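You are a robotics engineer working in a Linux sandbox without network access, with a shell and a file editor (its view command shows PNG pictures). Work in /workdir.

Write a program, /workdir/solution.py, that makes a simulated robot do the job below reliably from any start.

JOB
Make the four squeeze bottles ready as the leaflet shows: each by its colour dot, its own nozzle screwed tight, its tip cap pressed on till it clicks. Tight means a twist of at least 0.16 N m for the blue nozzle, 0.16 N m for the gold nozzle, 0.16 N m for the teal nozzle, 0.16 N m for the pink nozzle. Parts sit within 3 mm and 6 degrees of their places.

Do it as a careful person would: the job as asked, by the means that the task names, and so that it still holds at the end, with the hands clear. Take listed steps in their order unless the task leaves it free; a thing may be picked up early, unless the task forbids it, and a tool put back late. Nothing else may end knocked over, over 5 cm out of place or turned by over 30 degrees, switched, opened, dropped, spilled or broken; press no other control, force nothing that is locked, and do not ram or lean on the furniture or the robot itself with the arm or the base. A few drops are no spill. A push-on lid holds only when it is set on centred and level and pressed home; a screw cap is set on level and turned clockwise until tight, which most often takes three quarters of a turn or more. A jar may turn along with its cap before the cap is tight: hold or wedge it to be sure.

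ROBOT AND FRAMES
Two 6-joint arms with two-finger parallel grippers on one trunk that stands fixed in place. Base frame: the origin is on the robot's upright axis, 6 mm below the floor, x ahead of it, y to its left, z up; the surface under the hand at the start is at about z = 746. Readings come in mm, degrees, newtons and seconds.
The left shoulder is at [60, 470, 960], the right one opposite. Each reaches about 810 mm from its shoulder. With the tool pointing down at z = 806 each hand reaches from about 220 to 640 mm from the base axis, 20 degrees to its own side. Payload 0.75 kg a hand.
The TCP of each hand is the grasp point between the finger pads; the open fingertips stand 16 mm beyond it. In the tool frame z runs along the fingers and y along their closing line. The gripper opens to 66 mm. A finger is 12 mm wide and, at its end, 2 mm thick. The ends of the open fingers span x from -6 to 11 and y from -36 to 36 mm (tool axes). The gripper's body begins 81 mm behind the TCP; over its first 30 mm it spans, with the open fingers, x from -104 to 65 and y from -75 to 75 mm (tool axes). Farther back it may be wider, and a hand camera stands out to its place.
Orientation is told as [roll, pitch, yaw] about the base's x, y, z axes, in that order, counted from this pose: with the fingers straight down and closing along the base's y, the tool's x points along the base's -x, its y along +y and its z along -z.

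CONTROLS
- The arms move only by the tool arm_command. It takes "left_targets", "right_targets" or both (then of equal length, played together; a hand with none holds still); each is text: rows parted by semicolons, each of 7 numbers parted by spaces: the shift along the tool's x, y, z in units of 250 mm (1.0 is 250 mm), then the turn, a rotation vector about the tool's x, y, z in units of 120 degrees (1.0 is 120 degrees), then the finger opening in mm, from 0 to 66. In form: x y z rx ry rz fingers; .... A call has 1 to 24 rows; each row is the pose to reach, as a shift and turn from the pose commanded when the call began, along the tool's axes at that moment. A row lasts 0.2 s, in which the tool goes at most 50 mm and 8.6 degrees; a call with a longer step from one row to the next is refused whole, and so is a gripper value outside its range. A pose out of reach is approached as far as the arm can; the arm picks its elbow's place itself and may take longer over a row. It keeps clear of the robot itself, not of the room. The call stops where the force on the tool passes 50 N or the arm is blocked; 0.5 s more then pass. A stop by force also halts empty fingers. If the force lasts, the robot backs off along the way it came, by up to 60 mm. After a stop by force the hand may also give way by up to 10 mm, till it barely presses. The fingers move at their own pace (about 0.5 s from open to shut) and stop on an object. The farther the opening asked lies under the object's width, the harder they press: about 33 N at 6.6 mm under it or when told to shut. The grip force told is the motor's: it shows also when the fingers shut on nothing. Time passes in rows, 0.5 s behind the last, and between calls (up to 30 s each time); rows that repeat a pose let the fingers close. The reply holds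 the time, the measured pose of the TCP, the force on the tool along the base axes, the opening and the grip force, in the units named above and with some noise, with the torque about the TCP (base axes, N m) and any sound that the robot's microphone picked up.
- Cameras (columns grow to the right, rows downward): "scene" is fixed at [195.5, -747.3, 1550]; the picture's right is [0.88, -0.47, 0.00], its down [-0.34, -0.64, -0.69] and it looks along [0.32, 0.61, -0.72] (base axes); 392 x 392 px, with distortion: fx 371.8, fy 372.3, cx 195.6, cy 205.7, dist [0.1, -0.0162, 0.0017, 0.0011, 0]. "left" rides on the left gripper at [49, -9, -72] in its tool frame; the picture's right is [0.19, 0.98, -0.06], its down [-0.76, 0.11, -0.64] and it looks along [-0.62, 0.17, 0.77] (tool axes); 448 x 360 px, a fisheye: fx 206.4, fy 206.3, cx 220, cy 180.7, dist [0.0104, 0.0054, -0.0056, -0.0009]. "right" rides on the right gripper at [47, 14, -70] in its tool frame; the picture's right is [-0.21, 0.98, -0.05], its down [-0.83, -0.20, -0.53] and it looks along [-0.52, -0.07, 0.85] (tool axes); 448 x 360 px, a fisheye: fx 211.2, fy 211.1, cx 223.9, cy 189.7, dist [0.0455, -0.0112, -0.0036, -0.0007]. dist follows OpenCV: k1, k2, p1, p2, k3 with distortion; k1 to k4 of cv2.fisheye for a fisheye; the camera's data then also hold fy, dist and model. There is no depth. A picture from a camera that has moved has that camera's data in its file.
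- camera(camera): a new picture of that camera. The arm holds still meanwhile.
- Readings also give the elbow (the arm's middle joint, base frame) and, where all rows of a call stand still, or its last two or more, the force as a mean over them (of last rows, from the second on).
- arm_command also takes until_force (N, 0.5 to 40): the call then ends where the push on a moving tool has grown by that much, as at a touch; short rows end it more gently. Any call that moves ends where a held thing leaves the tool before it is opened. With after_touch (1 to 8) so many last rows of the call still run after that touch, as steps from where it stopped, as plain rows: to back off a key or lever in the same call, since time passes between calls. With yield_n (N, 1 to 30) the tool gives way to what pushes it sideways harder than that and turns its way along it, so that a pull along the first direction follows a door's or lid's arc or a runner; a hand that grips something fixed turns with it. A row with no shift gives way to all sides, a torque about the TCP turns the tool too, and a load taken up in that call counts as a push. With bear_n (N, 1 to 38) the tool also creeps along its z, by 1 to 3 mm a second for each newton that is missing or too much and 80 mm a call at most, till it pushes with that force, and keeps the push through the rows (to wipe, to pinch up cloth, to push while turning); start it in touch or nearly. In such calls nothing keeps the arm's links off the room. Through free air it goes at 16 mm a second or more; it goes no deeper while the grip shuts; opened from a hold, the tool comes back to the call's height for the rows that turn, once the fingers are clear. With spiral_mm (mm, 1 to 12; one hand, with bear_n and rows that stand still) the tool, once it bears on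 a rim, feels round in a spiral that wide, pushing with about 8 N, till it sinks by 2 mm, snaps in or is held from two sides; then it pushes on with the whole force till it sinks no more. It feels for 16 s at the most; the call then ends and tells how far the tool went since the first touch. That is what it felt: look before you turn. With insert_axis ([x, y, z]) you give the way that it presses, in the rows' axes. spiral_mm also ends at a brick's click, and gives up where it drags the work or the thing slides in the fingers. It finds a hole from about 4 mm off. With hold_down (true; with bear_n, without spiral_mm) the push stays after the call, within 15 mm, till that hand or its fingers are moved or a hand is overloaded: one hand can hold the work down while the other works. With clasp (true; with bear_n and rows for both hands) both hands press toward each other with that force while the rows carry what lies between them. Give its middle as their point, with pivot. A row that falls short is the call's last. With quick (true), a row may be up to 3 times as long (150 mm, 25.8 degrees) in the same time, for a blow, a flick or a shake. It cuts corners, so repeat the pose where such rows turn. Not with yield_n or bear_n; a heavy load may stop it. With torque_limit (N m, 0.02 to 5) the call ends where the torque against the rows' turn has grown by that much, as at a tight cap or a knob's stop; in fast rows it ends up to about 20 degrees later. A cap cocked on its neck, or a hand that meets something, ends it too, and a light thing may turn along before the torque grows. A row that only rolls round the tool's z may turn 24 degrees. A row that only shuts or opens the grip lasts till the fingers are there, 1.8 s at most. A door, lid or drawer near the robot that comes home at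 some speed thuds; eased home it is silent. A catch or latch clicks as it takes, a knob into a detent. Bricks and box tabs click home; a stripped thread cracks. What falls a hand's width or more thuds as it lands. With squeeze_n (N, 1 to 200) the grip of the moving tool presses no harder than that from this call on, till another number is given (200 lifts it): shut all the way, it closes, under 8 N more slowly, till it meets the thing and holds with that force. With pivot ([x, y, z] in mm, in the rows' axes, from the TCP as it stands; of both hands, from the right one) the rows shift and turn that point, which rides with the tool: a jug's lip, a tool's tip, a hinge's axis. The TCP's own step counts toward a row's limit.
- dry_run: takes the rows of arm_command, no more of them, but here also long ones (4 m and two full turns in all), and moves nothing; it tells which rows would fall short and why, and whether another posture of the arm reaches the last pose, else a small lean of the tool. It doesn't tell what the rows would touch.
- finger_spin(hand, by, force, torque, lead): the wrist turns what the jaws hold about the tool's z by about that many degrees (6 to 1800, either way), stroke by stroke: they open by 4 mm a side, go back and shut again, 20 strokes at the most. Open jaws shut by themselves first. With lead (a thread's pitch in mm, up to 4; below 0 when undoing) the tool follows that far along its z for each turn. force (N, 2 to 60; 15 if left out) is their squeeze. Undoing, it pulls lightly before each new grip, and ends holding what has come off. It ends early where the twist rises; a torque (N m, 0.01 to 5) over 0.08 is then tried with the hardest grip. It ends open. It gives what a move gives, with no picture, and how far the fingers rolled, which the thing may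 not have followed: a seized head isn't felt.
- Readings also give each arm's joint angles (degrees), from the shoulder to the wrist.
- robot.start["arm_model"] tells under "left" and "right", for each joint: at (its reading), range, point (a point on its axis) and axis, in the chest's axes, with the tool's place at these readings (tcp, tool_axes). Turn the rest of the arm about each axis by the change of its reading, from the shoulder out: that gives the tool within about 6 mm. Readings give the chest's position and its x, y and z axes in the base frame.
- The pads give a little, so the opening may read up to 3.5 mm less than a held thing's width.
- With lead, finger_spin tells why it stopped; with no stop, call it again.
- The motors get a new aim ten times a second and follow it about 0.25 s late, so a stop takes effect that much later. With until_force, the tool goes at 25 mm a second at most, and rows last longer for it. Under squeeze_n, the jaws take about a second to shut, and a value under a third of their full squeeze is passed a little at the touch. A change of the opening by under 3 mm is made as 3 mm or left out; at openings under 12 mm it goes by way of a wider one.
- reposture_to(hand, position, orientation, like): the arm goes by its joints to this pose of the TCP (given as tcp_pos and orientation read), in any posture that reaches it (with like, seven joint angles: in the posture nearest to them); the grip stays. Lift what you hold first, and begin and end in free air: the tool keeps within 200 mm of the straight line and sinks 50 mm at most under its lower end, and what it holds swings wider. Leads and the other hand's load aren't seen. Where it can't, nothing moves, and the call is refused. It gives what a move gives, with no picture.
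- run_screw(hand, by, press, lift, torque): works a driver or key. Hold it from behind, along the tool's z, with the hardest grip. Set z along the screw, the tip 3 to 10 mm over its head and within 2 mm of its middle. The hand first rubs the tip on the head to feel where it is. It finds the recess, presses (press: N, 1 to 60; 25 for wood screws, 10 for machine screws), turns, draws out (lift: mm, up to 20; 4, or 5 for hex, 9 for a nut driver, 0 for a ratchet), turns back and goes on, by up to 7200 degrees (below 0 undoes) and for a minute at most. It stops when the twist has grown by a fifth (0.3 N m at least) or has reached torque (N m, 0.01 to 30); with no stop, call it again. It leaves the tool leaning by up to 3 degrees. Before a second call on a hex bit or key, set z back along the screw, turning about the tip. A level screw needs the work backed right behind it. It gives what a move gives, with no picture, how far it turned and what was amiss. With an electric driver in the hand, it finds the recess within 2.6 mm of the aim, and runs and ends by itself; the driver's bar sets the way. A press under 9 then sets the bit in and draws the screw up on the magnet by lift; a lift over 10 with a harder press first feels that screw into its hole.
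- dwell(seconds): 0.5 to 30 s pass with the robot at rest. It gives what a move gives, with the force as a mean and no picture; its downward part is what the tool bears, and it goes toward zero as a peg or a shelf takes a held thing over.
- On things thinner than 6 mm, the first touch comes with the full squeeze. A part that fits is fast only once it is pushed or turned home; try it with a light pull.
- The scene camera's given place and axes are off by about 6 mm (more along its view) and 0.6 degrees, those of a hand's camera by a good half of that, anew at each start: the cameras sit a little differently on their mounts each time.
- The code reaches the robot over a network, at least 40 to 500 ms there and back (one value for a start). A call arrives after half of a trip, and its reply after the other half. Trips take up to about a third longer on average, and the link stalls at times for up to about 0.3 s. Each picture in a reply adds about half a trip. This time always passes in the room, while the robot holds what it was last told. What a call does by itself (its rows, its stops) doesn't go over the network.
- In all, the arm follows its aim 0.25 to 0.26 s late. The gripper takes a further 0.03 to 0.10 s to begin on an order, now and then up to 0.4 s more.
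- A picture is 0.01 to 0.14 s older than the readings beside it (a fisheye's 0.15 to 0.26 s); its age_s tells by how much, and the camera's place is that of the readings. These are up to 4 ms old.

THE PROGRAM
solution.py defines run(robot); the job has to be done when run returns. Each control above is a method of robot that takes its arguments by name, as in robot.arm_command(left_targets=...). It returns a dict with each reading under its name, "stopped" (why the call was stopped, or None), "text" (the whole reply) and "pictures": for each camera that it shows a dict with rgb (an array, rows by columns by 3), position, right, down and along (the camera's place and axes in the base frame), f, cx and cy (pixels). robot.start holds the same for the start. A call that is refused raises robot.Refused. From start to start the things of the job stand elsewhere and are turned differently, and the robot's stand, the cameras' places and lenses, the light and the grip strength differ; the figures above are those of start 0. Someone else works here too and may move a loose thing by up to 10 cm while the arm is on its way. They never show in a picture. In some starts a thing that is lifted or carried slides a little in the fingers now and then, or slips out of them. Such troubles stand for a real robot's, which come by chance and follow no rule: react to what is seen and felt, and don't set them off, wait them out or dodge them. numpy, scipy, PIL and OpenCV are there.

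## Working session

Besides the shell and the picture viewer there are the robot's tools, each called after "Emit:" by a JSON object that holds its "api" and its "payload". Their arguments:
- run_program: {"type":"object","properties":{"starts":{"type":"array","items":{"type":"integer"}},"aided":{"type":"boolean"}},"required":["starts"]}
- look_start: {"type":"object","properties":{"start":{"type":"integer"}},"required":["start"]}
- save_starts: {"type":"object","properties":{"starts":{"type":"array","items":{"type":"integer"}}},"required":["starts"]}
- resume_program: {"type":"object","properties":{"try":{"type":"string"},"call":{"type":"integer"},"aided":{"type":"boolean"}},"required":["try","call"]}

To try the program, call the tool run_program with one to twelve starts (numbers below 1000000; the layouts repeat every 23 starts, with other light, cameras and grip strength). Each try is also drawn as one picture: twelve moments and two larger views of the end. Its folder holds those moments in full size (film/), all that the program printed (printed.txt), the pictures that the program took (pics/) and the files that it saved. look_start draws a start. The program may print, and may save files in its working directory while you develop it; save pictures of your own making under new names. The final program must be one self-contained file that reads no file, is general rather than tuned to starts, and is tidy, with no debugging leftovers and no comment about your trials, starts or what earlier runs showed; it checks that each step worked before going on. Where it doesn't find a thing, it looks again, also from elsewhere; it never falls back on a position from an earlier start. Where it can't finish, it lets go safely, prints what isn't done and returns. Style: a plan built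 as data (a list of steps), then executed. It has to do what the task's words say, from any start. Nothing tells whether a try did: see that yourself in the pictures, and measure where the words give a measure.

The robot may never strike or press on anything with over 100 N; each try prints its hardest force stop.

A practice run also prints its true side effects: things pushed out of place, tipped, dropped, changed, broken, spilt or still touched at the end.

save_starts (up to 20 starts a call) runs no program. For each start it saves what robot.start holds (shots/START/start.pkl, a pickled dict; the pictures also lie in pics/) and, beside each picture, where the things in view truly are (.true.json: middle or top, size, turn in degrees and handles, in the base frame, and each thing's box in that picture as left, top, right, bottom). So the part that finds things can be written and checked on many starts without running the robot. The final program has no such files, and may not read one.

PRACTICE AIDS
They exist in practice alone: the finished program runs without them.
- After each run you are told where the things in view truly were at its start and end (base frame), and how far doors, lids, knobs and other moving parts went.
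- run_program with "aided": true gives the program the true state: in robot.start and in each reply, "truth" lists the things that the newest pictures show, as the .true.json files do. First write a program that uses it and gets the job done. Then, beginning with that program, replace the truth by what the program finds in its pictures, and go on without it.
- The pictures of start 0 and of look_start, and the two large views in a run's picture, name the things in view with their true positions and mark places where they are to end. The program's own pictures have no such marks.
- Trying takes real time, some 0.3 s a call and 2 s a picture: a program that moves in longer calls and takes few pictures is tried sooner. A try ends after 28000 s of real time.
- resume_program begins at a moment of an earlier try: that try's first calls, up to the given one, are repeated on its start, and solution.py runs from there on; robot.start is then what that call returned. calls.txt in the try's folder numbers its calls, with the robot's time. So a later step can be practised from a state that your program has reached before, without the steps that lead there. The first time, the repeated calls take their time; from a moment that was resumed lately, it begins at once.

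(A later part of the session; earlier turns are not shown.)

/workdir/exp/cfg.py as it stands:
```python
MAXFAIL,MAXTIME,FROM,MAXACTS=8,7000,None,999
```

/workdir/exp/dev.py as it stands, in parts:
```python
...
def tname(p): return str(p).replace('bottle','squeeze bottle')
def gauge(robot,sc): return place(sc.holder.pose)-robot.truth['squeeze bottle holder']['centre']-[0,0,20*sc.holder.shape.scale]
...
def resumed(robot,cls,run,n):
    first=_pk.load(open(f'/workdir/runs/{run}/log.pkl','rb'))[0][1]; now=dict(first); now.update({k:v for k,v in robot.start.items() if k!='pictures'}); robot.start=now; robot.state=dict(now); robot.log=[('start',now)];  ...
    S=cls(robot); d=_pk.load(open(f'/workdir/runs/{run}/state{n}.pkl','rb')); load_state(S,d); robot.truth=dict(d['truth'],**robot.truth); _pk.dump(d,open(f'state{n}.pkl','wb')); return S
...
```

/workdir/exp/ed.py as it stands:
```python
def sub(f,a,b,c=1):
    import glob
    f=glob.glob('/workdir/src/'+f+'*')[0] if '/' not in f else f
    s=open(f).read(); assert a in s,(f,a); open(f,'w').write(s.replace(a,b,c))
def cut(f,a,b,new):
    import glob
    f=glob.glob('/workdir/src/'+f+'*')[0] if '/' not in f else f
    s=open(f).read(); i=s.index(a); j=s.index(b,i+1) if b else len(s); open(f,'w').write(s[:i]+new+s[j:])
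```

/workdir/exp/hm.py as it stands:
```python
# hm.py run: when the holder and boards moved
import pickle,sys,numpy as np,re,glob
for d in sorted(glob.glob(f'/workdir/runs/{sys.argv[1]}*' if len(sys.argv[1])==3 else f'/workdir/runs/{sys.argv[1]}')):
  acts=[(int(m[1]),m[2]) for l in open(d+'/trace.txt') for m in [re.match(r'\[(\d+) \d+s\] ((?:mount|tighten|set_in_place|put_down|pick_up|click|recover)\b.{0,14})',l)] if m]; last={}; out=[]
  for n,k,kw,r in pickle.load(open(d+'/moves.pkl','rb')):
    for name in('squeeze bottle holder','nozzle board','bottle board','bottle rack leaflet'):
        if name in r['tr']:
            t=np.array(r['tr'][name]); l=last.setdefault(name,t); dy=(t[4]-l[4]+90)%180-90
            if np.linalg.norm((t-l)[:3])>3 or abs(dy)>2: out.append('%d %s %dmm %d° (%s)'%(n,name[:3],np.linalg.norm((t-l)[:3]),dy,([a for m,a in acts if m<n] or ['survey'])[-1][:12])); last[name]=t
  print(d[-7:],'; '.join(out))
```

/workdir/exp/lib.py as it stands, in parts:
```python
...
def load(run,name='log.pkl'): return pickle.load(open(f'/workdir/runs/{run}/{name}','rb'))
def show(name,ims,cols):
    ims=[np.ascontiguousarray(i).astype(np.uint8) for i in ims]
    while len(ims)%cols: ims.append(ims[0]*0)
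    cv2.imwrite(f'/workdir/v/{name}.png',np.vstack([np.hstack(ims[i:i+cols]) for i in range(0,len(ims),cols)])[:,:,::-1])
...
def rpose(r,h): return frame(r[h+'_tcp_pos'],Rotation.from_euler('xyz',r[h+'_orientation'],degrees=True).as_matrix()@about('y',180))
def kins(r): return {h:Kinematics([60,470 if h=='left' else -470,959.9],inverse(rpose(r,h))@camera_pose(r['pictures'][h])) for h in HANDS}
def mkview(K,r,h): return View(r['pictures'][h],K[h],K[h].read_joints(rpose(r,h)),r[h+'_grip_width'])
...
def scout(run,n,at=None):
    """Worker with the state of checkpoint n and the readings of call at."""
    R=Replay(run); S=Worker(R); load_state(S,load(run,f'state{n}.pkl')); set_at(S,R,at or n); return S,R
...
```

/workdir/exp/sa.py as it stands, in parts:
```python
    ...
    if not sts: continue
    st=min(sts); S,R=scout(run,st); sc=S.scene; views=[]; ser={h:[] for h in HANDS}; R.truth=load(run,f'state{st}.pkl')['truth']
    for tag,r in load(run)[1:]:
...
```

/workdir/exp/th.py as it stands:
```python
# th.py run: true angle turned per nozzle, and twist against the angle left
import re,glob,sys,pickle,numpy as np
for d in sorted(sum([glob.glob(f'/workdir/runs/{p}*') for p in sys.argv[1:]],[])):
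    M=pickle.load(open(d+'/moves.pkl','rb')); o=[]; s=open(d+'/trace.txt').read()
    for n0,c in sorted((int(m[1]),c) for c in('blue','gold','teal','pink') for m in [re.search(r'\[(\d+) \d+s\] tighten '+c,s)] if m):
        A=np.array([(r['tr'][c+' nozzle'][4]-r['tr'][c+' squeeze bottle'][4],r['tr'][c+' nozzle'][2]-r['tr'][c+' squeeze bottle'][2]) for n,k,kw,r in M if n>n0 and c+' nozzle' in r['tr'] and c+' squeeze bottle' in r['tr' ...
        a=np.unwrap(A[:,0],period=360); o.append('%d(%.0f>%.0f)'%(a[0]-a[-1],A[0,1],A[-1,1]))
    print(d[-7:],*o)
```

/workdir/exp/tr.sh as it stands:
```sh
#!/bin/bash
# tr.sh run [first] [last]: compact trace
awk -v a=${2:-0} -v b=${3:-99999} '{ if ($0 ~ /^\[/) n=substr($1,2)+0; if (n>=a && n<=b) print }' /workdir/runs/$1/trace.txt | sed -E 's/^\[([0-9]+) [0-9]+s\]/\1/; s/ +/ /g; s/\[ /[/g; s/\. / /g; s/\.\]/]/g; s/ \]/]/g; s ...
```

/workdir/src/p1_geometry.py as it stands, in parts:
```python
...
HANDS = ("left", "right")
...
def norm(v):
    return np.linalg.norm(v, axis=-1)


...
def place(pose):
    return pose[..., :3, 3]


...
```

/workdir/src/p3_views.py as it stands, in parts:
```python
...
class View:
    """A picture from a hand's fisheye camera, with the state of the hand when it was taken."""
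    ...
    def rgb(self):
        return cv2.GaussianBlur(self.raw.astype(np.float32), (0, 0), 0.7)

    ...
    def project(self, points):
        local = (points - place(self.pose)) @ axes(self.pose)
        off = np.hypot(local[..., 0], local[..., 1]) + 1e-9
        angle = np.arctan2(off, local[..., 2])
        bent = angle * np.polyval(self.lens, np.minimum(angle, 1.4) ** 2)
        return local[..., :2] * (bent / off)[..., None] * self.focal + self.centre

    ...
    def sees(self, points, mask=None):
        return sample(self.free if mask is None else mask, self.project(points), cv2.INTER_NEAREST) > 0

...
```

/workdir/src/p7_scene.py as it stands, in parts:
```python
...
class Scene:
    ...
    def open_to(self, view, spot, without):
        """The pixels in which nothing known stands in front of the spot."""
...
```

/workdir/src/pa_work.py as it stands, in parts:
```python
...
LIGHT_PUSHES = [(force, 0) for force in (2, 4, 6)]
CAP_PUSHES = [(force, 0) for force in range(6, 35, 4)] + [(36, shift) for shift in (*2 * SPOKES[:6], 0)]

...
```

```bash
cd /workdir/exp && ./tr.sh 049_start72 | grep -v "fit check_grip\|fit release" | awk '/mount teal tip cap/{p=1} p' | head -32 | cut -c1-150; grep "survey ->" ../runs/049_start72/trace.txt | cut -c1-500; python3 - <<'E'
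exec(open('lib.py').read())
for run,c in(('049_start74','blue'),('049_start80','teal')):
    x=[(n,r['tr'][c+' tip cap'],r['tr'].get(c+' nozzle')) for n,k,kw,r in load(run,'moves.pkl') if c+' tip cap' in r['tr']]; print(run,x[-1])
E
```

```text
2258 mount teal tip cap
2272 find teal tip cap 
Setback: the teal tip cap is not to be seen
2399 recover
2399 find_holder
2420 fit fit_holder q0.73/2136 [0.9 -0.3 0.6 0.1 0 -0.1]
2420 mount teal tip cap
2430 fit fit_holder q0.63/893 [-0.8 -0.5 0.1 0.1 0.1 -0.1]
2430 fit review q0.02/81 [-0.1 0.3 -1.1]
2430 review -> 0 ('NONE', False, 0, False)
2430 find teal tip cap 
2512 find teal tip cap 
Setback: the teal tip cap is not to be seen
2639 recover
2639 find_holder
2660 fit fit_holder q0.73/2130 [0.6 0.5 0.6 0.1 0.1 0.1]
2660 mount teal tip cap
2670 fit fit_holder q0.63/892 [-0.6 -0.3 0.1 0.1 0.2 0]
2670 fit review q0.03/81 [-0.2 0.3 -1.5]
2670 review -> 0 ('NONE', False, 0, False)
2670 find teal tip cap 
2752 find teal tip cap 
Setback: the teal tip cap is not to be seen
2879 recover
2879 find_holder
2900 fit fit_holder q0.72/2125 [0.6 0.3 0.7 0 0 0.1]
2900 mount gold tip cap
2912 inspect -> [0 0 0] l90/90
2912 pick_up R gold tip cap pitch50/w12 [372 -406 770] t39
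2919 fit reach_over q0.84/49 [-0.3 -0.1 0]
2927 close_on -> w-0.5 [0.1 -0.2 0.1 0 0.1 0.1]
2931 check_grip -> ('[0 0 0] l90/90', ([1.4, 0.1, 12.6]))
[275 267s]    survey ->  (('blue', 'gold', 'teal', 'pink'), ['[0 0 0] l0/0', '[1 0 0] l0/0', '[-1  0  1] l0/0', '[0 0 0] l0/0', '[ 1  1 -1] l90/90', '[ 2  0 -1] l90/90', '[ 1  0 -2] l90/90', '[ 5  1 -3] l0/0', '[ 4  1 -1] l153/0', '[1 0 2] l90/90', '[1 1 1] l90/90', '[-28 142  -7] l90/90'])
049_start74 (1937, (480.0, -3.0, 885.0, 0, -170.0), (480.0, -3.0, 866.0, 0, -173.0))
049_start80 (2168, (463.0, 19.0, 880.0, 0, -99.0), (463.0, 19.0, 862.0, 0, 15.0))
```

```bash
cd /workdir/exp && cat > col.py <<'E'
# col.py runs: colours of the parts in the survey views, per run -> col.pkl
exec(open('lib.py').read())
out=pickle.load(open('col.pkl','rb')) if os.path.exists('col.pkl') else {}
for d in sorted(sum([glob.glob(f'/workdir/runs/{p}*') for p in sys.argv[1:]],[])):
    run=os.path.basename(d)
    if run in out or not os.path.exists(d+'/log.pkl'): continue
    st=min(int(os.path.basename(f)[5:-4]) for f in glob.glob(f'{d}/state*.pkl')); S,R=scout(run,st); sc=S.scene; T=load(run,f'state{st}.pkl')['truth']; R.truth=T; g=gauge(R,sc); rows=[]
    for n,(k,r) in R.R.items():
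        if k=='camera' and 20<n<=st:
            h=list(r['pictures'])[0]; A=S.arms[HANDS.index(h)]; A.reply=r; v=View(r['pictures'][h],A.kinematics,A.joints,A.opening)
            pixels = v.rgb[::4, ::4][v.free[::4, ::4] > 0]; b=pixels.max(1); grey = pixels[(pixels.min(1) > 0.78 * b) & (b > 70) & (b < 245)]; cast=np.median(grey / grey.mean(1, keepdims=True), 0) if len(grey)>100 else np.ones(3)
            for p in sc.parts.values():
                t=T.get(tname(p))
                if p.pose is None or t is None: continue
                c=place(p.pose)
                if norm(c-g-t['centre'])>20: c=g+t['centre']
                dist=norm(c-place(v.pose))
                if dist<380 and v.sees(c[None],cv2.erode(sc.open_to(v,c,[q for q in sc.parts.values() if q.pose is not None and norm(place(q.pose)-c)<10]),np.ones((7,7))))[0]:
                    px=v.project(c[None]); o=np.round(px[0]).astype(int); w=v.rgb[o[1]-3:o[1]+4,o[0]-3:o[0]+4].reshape(-1,3); w=w[np.argmax(np.ptp(w/cast,axis=1)/(w.max(1)+12))]
                    rows.append((n,h,p.NAME,p.colour,dist,w,cast,len(grey),cv2.getRectSubPix(v.raw,(24,24),tuple(map(float,px[0])))))
    out[run]=rows
pickle.dump(out,open('col.pkl','wb'))
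E
timeout 570 python3 col.py 049 045 044; python3 - <<'E'
exec(open('lib.py').read())
D=pickle.load(open('col.pkl','rb')); ims=[]
for run,rows in D.items():
    o=[]
    for h in HANDS:
        for c in('blue','teal'):
            x=np.array([r[5]/r[6] for r in rows if r[1]==h and r[3]==c and r[2]!='bottle']).reshape(-1,3); hue=(x[:,1]-x[:,0])/(x[:,2]-x[:,0]+1e-3)
            o.append('%s %s'%(c[0],np.percentile(hue,[10,50,90]).round(2) if len(x) else ''))
        o.append('cast %s'%np.median([r[6] for r in rows if r[1]==h],0).round(2))
    print(run[-2:],*o)
for c in('blue','teal'):
    x=[cv2.resize(r[8],(96,96),interpolation=cv2.INTER_CUBIC) for r in D['049_start72'] if r[3]==c and r[2]=='tip cap'][:10]; ims+=x+[x[0]*0]*(10-len(x))
show('a',ims,10)
E
```

```text
t0 b [0.13 0.13 0.13] t [0.9  0.91 0.92] cast [0.99 1.02 0.99] b [0.09 0.13 0.14] t [0.83 0.89 0.91] cast [0.99 1.01 1.  ]
10 b [0.11 0.11 0.12] t [0.9  0.91 0.91] cast [1.01 1.03 0.96] b [0.1  0.11 0.13] t [0.78 0.9  0.93] cast [0.97 1.03 1.01]
11 b [0.03 0.04 0.05] t [0.88 0.91 0.95] cast [0.99 1.04 0.97] b [0.09 0.11 0.14] t [0.85 0.9  0.96] cast [1.04 0.97 0.99]
13 b  t [0.86 0.86 0.86] cast [1.   0.98 1.02] b [-0.23  0.04  0.08] t [0.79 0.81 0.87] cast [0.95 1.02 1.03]
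15 b  t  cast [1.02 1.02 0.96] b [0.1  0.16 0.17] t [0.87 0.93 0.96] cast [0.98 1.05 0.97]
20 b [0.03 0.03 0.03] t  cast [0.99 1.02 0.98] b [0.05 0.07 0.09] t [0.58 0.84 0.88] cast [1.02 1.02 0.96]
22 b [0.03 0.07 0.1 ] t [0.82 0.82 0.82] cast [1.02 1.   0.98] b [0.06 0.09 0.14] t [0.81 0.86 0.9 ] cast [1.01 0.98 1.01]
t3 b  t [0.89 0.89 0.9 ] cast [0.97 1.03 1.  ] b [0.12 0.13 0.13] t [0.91 0.92 0.94] cast [1.08 0.99 0.93]
t5 b  t  cast [1.05 1.01 0.94] b [0.13 0.16 0.16] t [0.55 0.7  0.93] cast [1.07 0.99 0.95]
t6 b  t [0.8 0.8 0.8] cast [1.11 1.   0.88] b [0.06 0.1  0.11] t [0.79 0.82 0.84] cast [1.05 0.96 0.98]
47 b [0.05 0.05 0.05] t [0.76 0.78 0.83] cast [1.05 0.98 0.97] b [0.07 0.09 0.11] t [0.8  0.88 0.89] cast [1.01 1.   0.99]
48 b  t [0.88 0.93 0.95] cast [1.02 0.96 1.02] b [0.14 0.16 0.17] t [0.83 0.9  0.93] cast [1.03 0.97 1.  ]
50 b [-0.02  0.06  0.09] t [0.84 0.86 0.88] cast [1.02 0.96 1.02] b [0.1  0.13 0.15] t [0.91 0.94 0.96] cast [0.98 1.04 0.98]
52 b  t [0.87 0.88 0.89] cast [1.   0.97 1.02] b [0.14 0.15 0.16] t [0.87 0.89 0.9 ] cast [1.01 0.98 1.02]
53 b [0.19 0.19 0.19] t [0.87 0.92 0.97] cast [0.97 0.99 1.05] b [-0.4   0.07  0.14] t [0.76 0.82 0.91] cast [1.03 0.96 1.02]
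54 b [0.13 0.13 0.14] t [0.86 0.89 0.91] cast [1.02 1.03 0.94] b [0.08 0.12 0.14] t [0.86 0.88 0.89] cast [0.98 1.04 0.98]
55 b [0.13 0.15 0.16] t [0.89 0.91 0.94] cast [0.95 1.03 1.02] b [0.13 0.15 0.15] t [0.89 0.93 0.95] cast [1.01 1.02 0.96]
58 b [0.02 0.11 0.16] t [0.8  0.84 0.86] cast [1.04 0.95 1.01] b [0.1  0.12 0.17] t [0.87 0.87 0.99] cast [1.05 0.99 0.96]
60 b  t  cast [0.96 1.02 1.02] b [0.12 0.14 0.15] t [0.96 1.   1.02] cast [0.99 0.99 1.02]
62 b [0.13 0.15 0.17] t [0.95 1.   1.02] cast [1.01 1.03 0.96] b [0.11 0.12 0.14] t [0.89 0.94 0.94] cast [0.96 1.04 1.  ]
63 b [0.14 0.14 0.14] t [0.89 0.97 1.  ] cast [1.04 1.01 0.95] b [0.06 0.08 0.16] t [0.77 0.78 0.89] cast [1.04 1.   0.96]
66 b [0.09 0.09 0.09] t  cast [1.01 1.02 0.97] b [0.07 0.08 0.1 ] t [0.74 0.83 0.84] cast [0.97 1.01 1.02]
64 b  t [0.85 0.86 0.87] cast [1.03 1.   0.96] b [0.08 0.09 0.12] t [0.82 0.83 0.85] cast [1.04 1.02 0.94]
65 b [0.15 0.15 0.15] t [0.88 0.88 0.92] cast [0.98 1.   1.02] b [0.07 0.12 0.15] t [0.8  0.89 0.95] cast [1.   0.98 1.02]
67 b  t [0.83 0.84 0.87] cast [0.99 1.04 0.97] b [0.07 0.09 0.1 ] t [0.79 0.83 0.87] cast [1.   1.01 0.99]
69 b [0.12 0.12 0.12] t [0.86 0.91 0.96] cast [1.02 1.01 0.97] b [0.05 0.12 0.15] t [0.84 0.97 1.03] cast [1.   0.99 1.02]
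72 b  t [0.83 0.85 0.87] cast [1.02 1.   0.97] b [0.04 0.06 0.06] t [0.73 0.76 0.79] cast [1.03 1.02 0.95]
74 b [0.1 0.1 0.1] t [0.81 0.81 0.81] cast [1.08 0.99 0.93] b [0.11 0.12 0.14] t [0.84 0.86 0.88] cast [1.03 1.02 0.95]
78 b [0.12 0.13 0.13] t [0.71 0.79 0.87] cast [1.04 0.98 0.98] b [0.09 0.15 0.16] t [0.79 0.87 0.96] cast [1.05 0.98 0.97]
79 b [0.05 0.05 0.06] t [0.82 0.82 0.84] cast [1.06 1.   0.94] b [0.04 0.05 0.06] t [0.69 0.75 0.79] cast [1.05 1.   0.94]
80 b [0.1 0.1 0.1] t [0.88 0.89 0.9 ] cast [1.05 1.03 0.93] b [0.1  0.12 0.14] t [0.89 0.93 0.96] cast [1.04 1.01 0.94]
82 b  t [0.77 0.77 0.77] cast [1.05 0.98 0.97] b [-0.15  0.04  0.05] t [0.75 0.78 0.79] cast [1.04 0.97 0.99]
84 b  t  cast [1.01 1.04 0.95] b [0.07 0.08 0.48] t [0.77 0.8  0.88] cast [1.04 1.04 0.92]
91 b [0.09 0.14 0.16] t [0.86 0.96 1.05] cast [1.01 1.03 0.97] b [0.11 0.16 0.17] t [0.84 0.9  1.01] cast [1.02 1.02 0.97]
```

View /workdir/v/a.png

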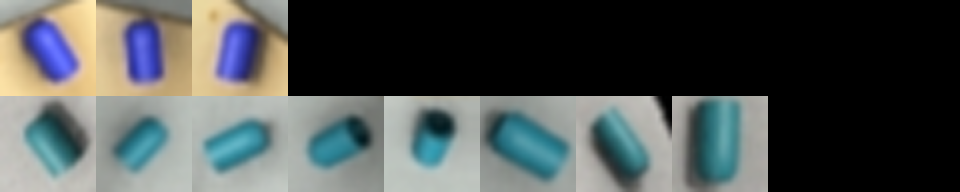

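```bash
cd /workdir/exp && python3 - <<'E'
import pickle,numpy as np
np.set_printoptions(precision=2,suppress=True,linewidth=200)
D=pickle.load(open('col.pkl','rb'))
def old(x):
    r,g,b=x.T; top=x.max(1)+12
    return {"blue": (b - np.maximum(r, g)) / top,"teal": (np.minimum(g, 1.15 * b) - r) / top,"pink": np.minimum(r - g, 3 * (b - g)) / top,"gold": np.minimum(np.minimum(r, g) - b, 4 * g - 1.7 * r) / (g + 12)}
def new(x):
    r,g,b=x.T; top=x.max(1)+12; t=old(x)
    t['blue']=np.min([b-r,b-g,1.5*b+r-2.5*g],0)/top; t['teal']=np.min([g-r,1.15*b-r,2.5*g-1.5*r-b],0)/top
    return t
for f in old,new:
  for kind in('bottle','nozzle','tip cap'):
    for c in('blue','teal','pink','gold') if f is old else ('blue','teal'):
        M=[{k:np.median(v) for k,v in f(np.array([r[5]/r[6] for r in rows if r[2]==kind and r[3]==c and r[1]==h])).items()} for rows in D.values() for h in('left','right') if sum(r[2]==kind and r[3]==c and r[1]==h for r in rows)>1]
        print(f.__name__,kind,c,*['%s %s'%(k,np.percentile([m[k] for m in M],[0,50] if k==c else [50,100])) for k in M[0]])
E
```

```text
old bottle blue blue [0.05 0.5 ] teal [0.03 0.1 ] pink [-0.05  0.03] gold [-1.14 -0.1 ]
old bottle teal blue [0.04 0.16] teal [-0.06  0.43] pink [-0.43 -0.19] gold [-0.52  0.07]
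old bottle pink blue [-0.41 -0.14] teal [-0.58 -0.1 ] pink [-0.14  0.44] gold [-0.51  0.05]
old bottle gold blue [-0.7  -0.25] teal [-0.67 -0.14] pink [-1.3  -0.47] gold [0.17 0.6 ]
old nozzle blue blue [-0.02  0.57] teal [0.07 0.11] pink [-0.07  0.12] gold [-1.51 -0.03]
old nozzle teal blue [0.08 0.18] teal [0.06 0.48] pink [-0.48 -0.09] gold [-0.6  -0.09]
old nozzle pink blue [-0.46 -0.28] teal [-0.63 -0.49] pink [0.2  0.55] gold [-1.   -0.25]
old nozzle gold blue [-0.8  -0.64] teal [-0.78 -0.6 ] pink [-1.47 -1.15] gold [0.52 0.71]
old tip cap blue blue [0.49 0.56] teal [0.07 0.11] pink [-0.07 -0.02] gold [-1.48 -1.01]
old tip cap teal blue [0.06 0.14] teal [0.36 0.47] pink [-0.47 -0.36] gold [-0.56 -0.41]
old tip cap pink blue [-0.39 -0.26] teal [-0.6  -0.48] pink [0.24 0.55] gold [-0.61 -0.21]
old tip cap gold blue [-0.72 -0.6 ] teal [-0.69 -0.55] pink [-1.43 -1.19] gold [0.5  0.63]
new bottle blue blue [0.05 0.5 ] teal [-0.43 -0.12] pink [-0.05  0.03] gold [-1.14 -0.1 ]
new bottle teal blue [-0.33 -0.1 ] teal [-0.06  0.43] pink [-0.43 -0.19] gold [-0.52  0.07]
new nozzle blue blue [-0.02  0.57] teal [-0.45 -0.05] pink [-0.07  0.12] gold [-1.51 -0.03]
new nozzle teal blue [-0.35 -0.02] teal [0.06 0.48] pink [-0.48 -0.09] gold [-0.6  -0.09]
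new tip cap blue blue [0.49 0.56] teal [-0.44 -0.4 ] pink [-0.07 -0.02] gold [-1.48 -1.01]
new tip cap teal blue [-0.39 -0.21] teal [0.36 0.47] pink [-0.47 -0.36] gold [-0.56 -0.41]
```

```bash
cd /workdir/exp && python3 - <<'E'
exec(open('ed.py').read())
sub('p3','''"blue": (b - np.maximum(r, g)) / top,''','''"blue": np.min([b - r, b - g, 1.5 * b + r - 2.5 * g], 0) / top,''')
sub('p3','''"teal": (np.minimum(g, 1.15 * b) - r) / top,''','''"teal": np.min([g - r, 1.15 * b - r, 2.5 * g - 1.5 * r - b], 0) / top,''')
sub('pa','range(6, 35, 4)] + [(36, shift)','range(6, 35, 4)] + [(34, shift)')
E
python3 th.py 049; python3 hm.py 049 | cut -c1-200 | awk 'NF>1'; ./tr.sh 049_start67 | grep -v "fit check" | grep -B4 -A3 "fallen short" | cut -c1-120;  echo; ./tr.sh 049_start82 | grep -v "fit check" | grep -B3 -A6 "has moved" | cut -c1-120;  echo; ./tr.sh 049_start91 | grep -v "fit " | grep -B4 -A9 "left the tool" | cut -c1-120
```

```text
start64 619(62>57) 620(62>57) 620(62>57) 619(62>57)
start65 807(61>54) 806(61>54) 806(61>54) 807(61>54)
start67 741(61>55) 742(61>55) 742(61>55) 741(61>55)
start69 813(63>57) 813(63>56) 814(63>56) 813(63>56)
start72 609(62>57) 609(62>57) 610(62>57) 609(62>57)
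start74 723(63>57) 724(63>57) 724(63>57) 724(63>57)
start78 748(63>57) 748(63>57) 748(63>57) 748(63>57)
start79 622(59>54) 622(59>54) 623(59>54) 623(59>54)
start80 602(59>55) 601(59>55) 601(59>55) 602(59>55)
start82 846(60>53) 845(60>53) 847(60>53) 846(60>53)
start84 648(61>56) 649(61>56) 648(61>56) 648(61>56)
start91 628(60>55) 631(60>55) 630(60>55) 629(60>55)
start69 908 squ 4mm 0° (tighten pink)
start78 2566 squ 3mm 0° (tighten blue)
1743 close_on -> w-1.7 [0 -0.3 0.5 -0.1 -0.1 0]
1750 run_down -> 1 35:-2 70:0 105:-3 140:14 140:12! turned 280 true -139 holder [536 -136] 175.0
1758 close_on -> w-1.3 [0.3 -0.8 0.3 -0.2 0 0]
1812 wrench -> 0 2:0! 5:2! 7:3! 10:3! 12:3! 15:3! 17:1! 20:4! 22:2! 25:2! 27:2! 30:2! 32:3! 35:3! 37:-1! 40:0! 42:0! 45:
Setback: the right arm has fallen short
1816 recover
1818 find_holder
1836 fit fit_holder q0.64/1985 [0.1 -0.4 0.3 -0.1 -0.1 0.1]

1052 inspect -> [70 48 9] l90/114
1052 pick_up R teal nozzle pitch80/w27 [614 -454 770] t9
1061 fit reach_over q0.00/106 [0 0 0]
Setback: the teal nozzle has moved
1061 recover
1061 find_holder
1081 fit fit_holder q0.61/2123 [-0.8 -1.3 0.5 0.2 -0.1 0.2]
1081 mount teal nozzle
1093 find teal nozzle 
1125 inspect -> [-3 -1 -3] l114/114

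1735 pick_up R teal tip cap pitch-180/w19 [441 -182 776] t19
1745 close_on -> w-0.3 [0.4 0.4 -0.5 0.1 0.1 -0.1]
1748 check_grip -> ('[1 3 0] l90/90', ([5.4, 0.2, 12.7]))
1748 put_down R [328 -3 768] t0
Setback: stopped in row 4 (right hand): the held thing left the tool; the commanded pose is now the measured one
1752 recover
Setback: the teal tip cap has slipped out of the fingers
1754 recover
1757 find_holder
1776 mount teal tip cap
1784 review -> 0 ('NONE', False, 0, False)
1784 find teal tip cap 
1817 inspect -> [1 1 1] l90/90
1817 pick_up R teal tip cap pitch70/w12 [375 -131 767] t19
```

```bash
cd /workdir && ls && cat build.sh dev.sh && wc -l src/*.py && ls runs | tail -15 && df -h . | tail -1
```

```text
__pycache__
build.sh
dev.sh
exp
mont.py
pics
runs
shots
solution.py
src
start0
tab.py
v
#!/bin/bash
# build.sh [extra files appended after the program]
cd /workdir; cat src/p*.py "$@" > solution.py; python3 -m py_compile solution.py
#!/bin/bash
# dev.sh [maxfail] [maxtime] [run call [maxacts]]: build with tracing
cd /workdir; echo "MAXFAIL,MAXTIME,FROM,MAXACTS=${1:-8},${2:-2400},$( [ -n "$3" ] && echo "('$3',$4)" || echo None),${5:-999}" > exp/cfg.py; ./build.sh exp/dev.py exp/hook.py exp/cfg.py
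   126 src/p1_geometry.py
    74 src/p2_kinematics.py
   213 src/p3_views.py
   128 src/p4_holder.py
   312 src/p5_parts.py
   239 src/p6_arm.py
   280 src/p7_scene.py
   209 src/p8_looking.py
   168 src/p9_planning.py
   253 src/pa_work.py
    62 src/pb_plan.py
  2064 total
046_start62
047_start47
048_start55
049_start64
049_start65
049_start67
049_start69
049_start72
049_start74
049_start78
049_start79
049_start80
049_start82
049_start84
049_start91
/dev/vda        252G   14G   68G  17% /
```

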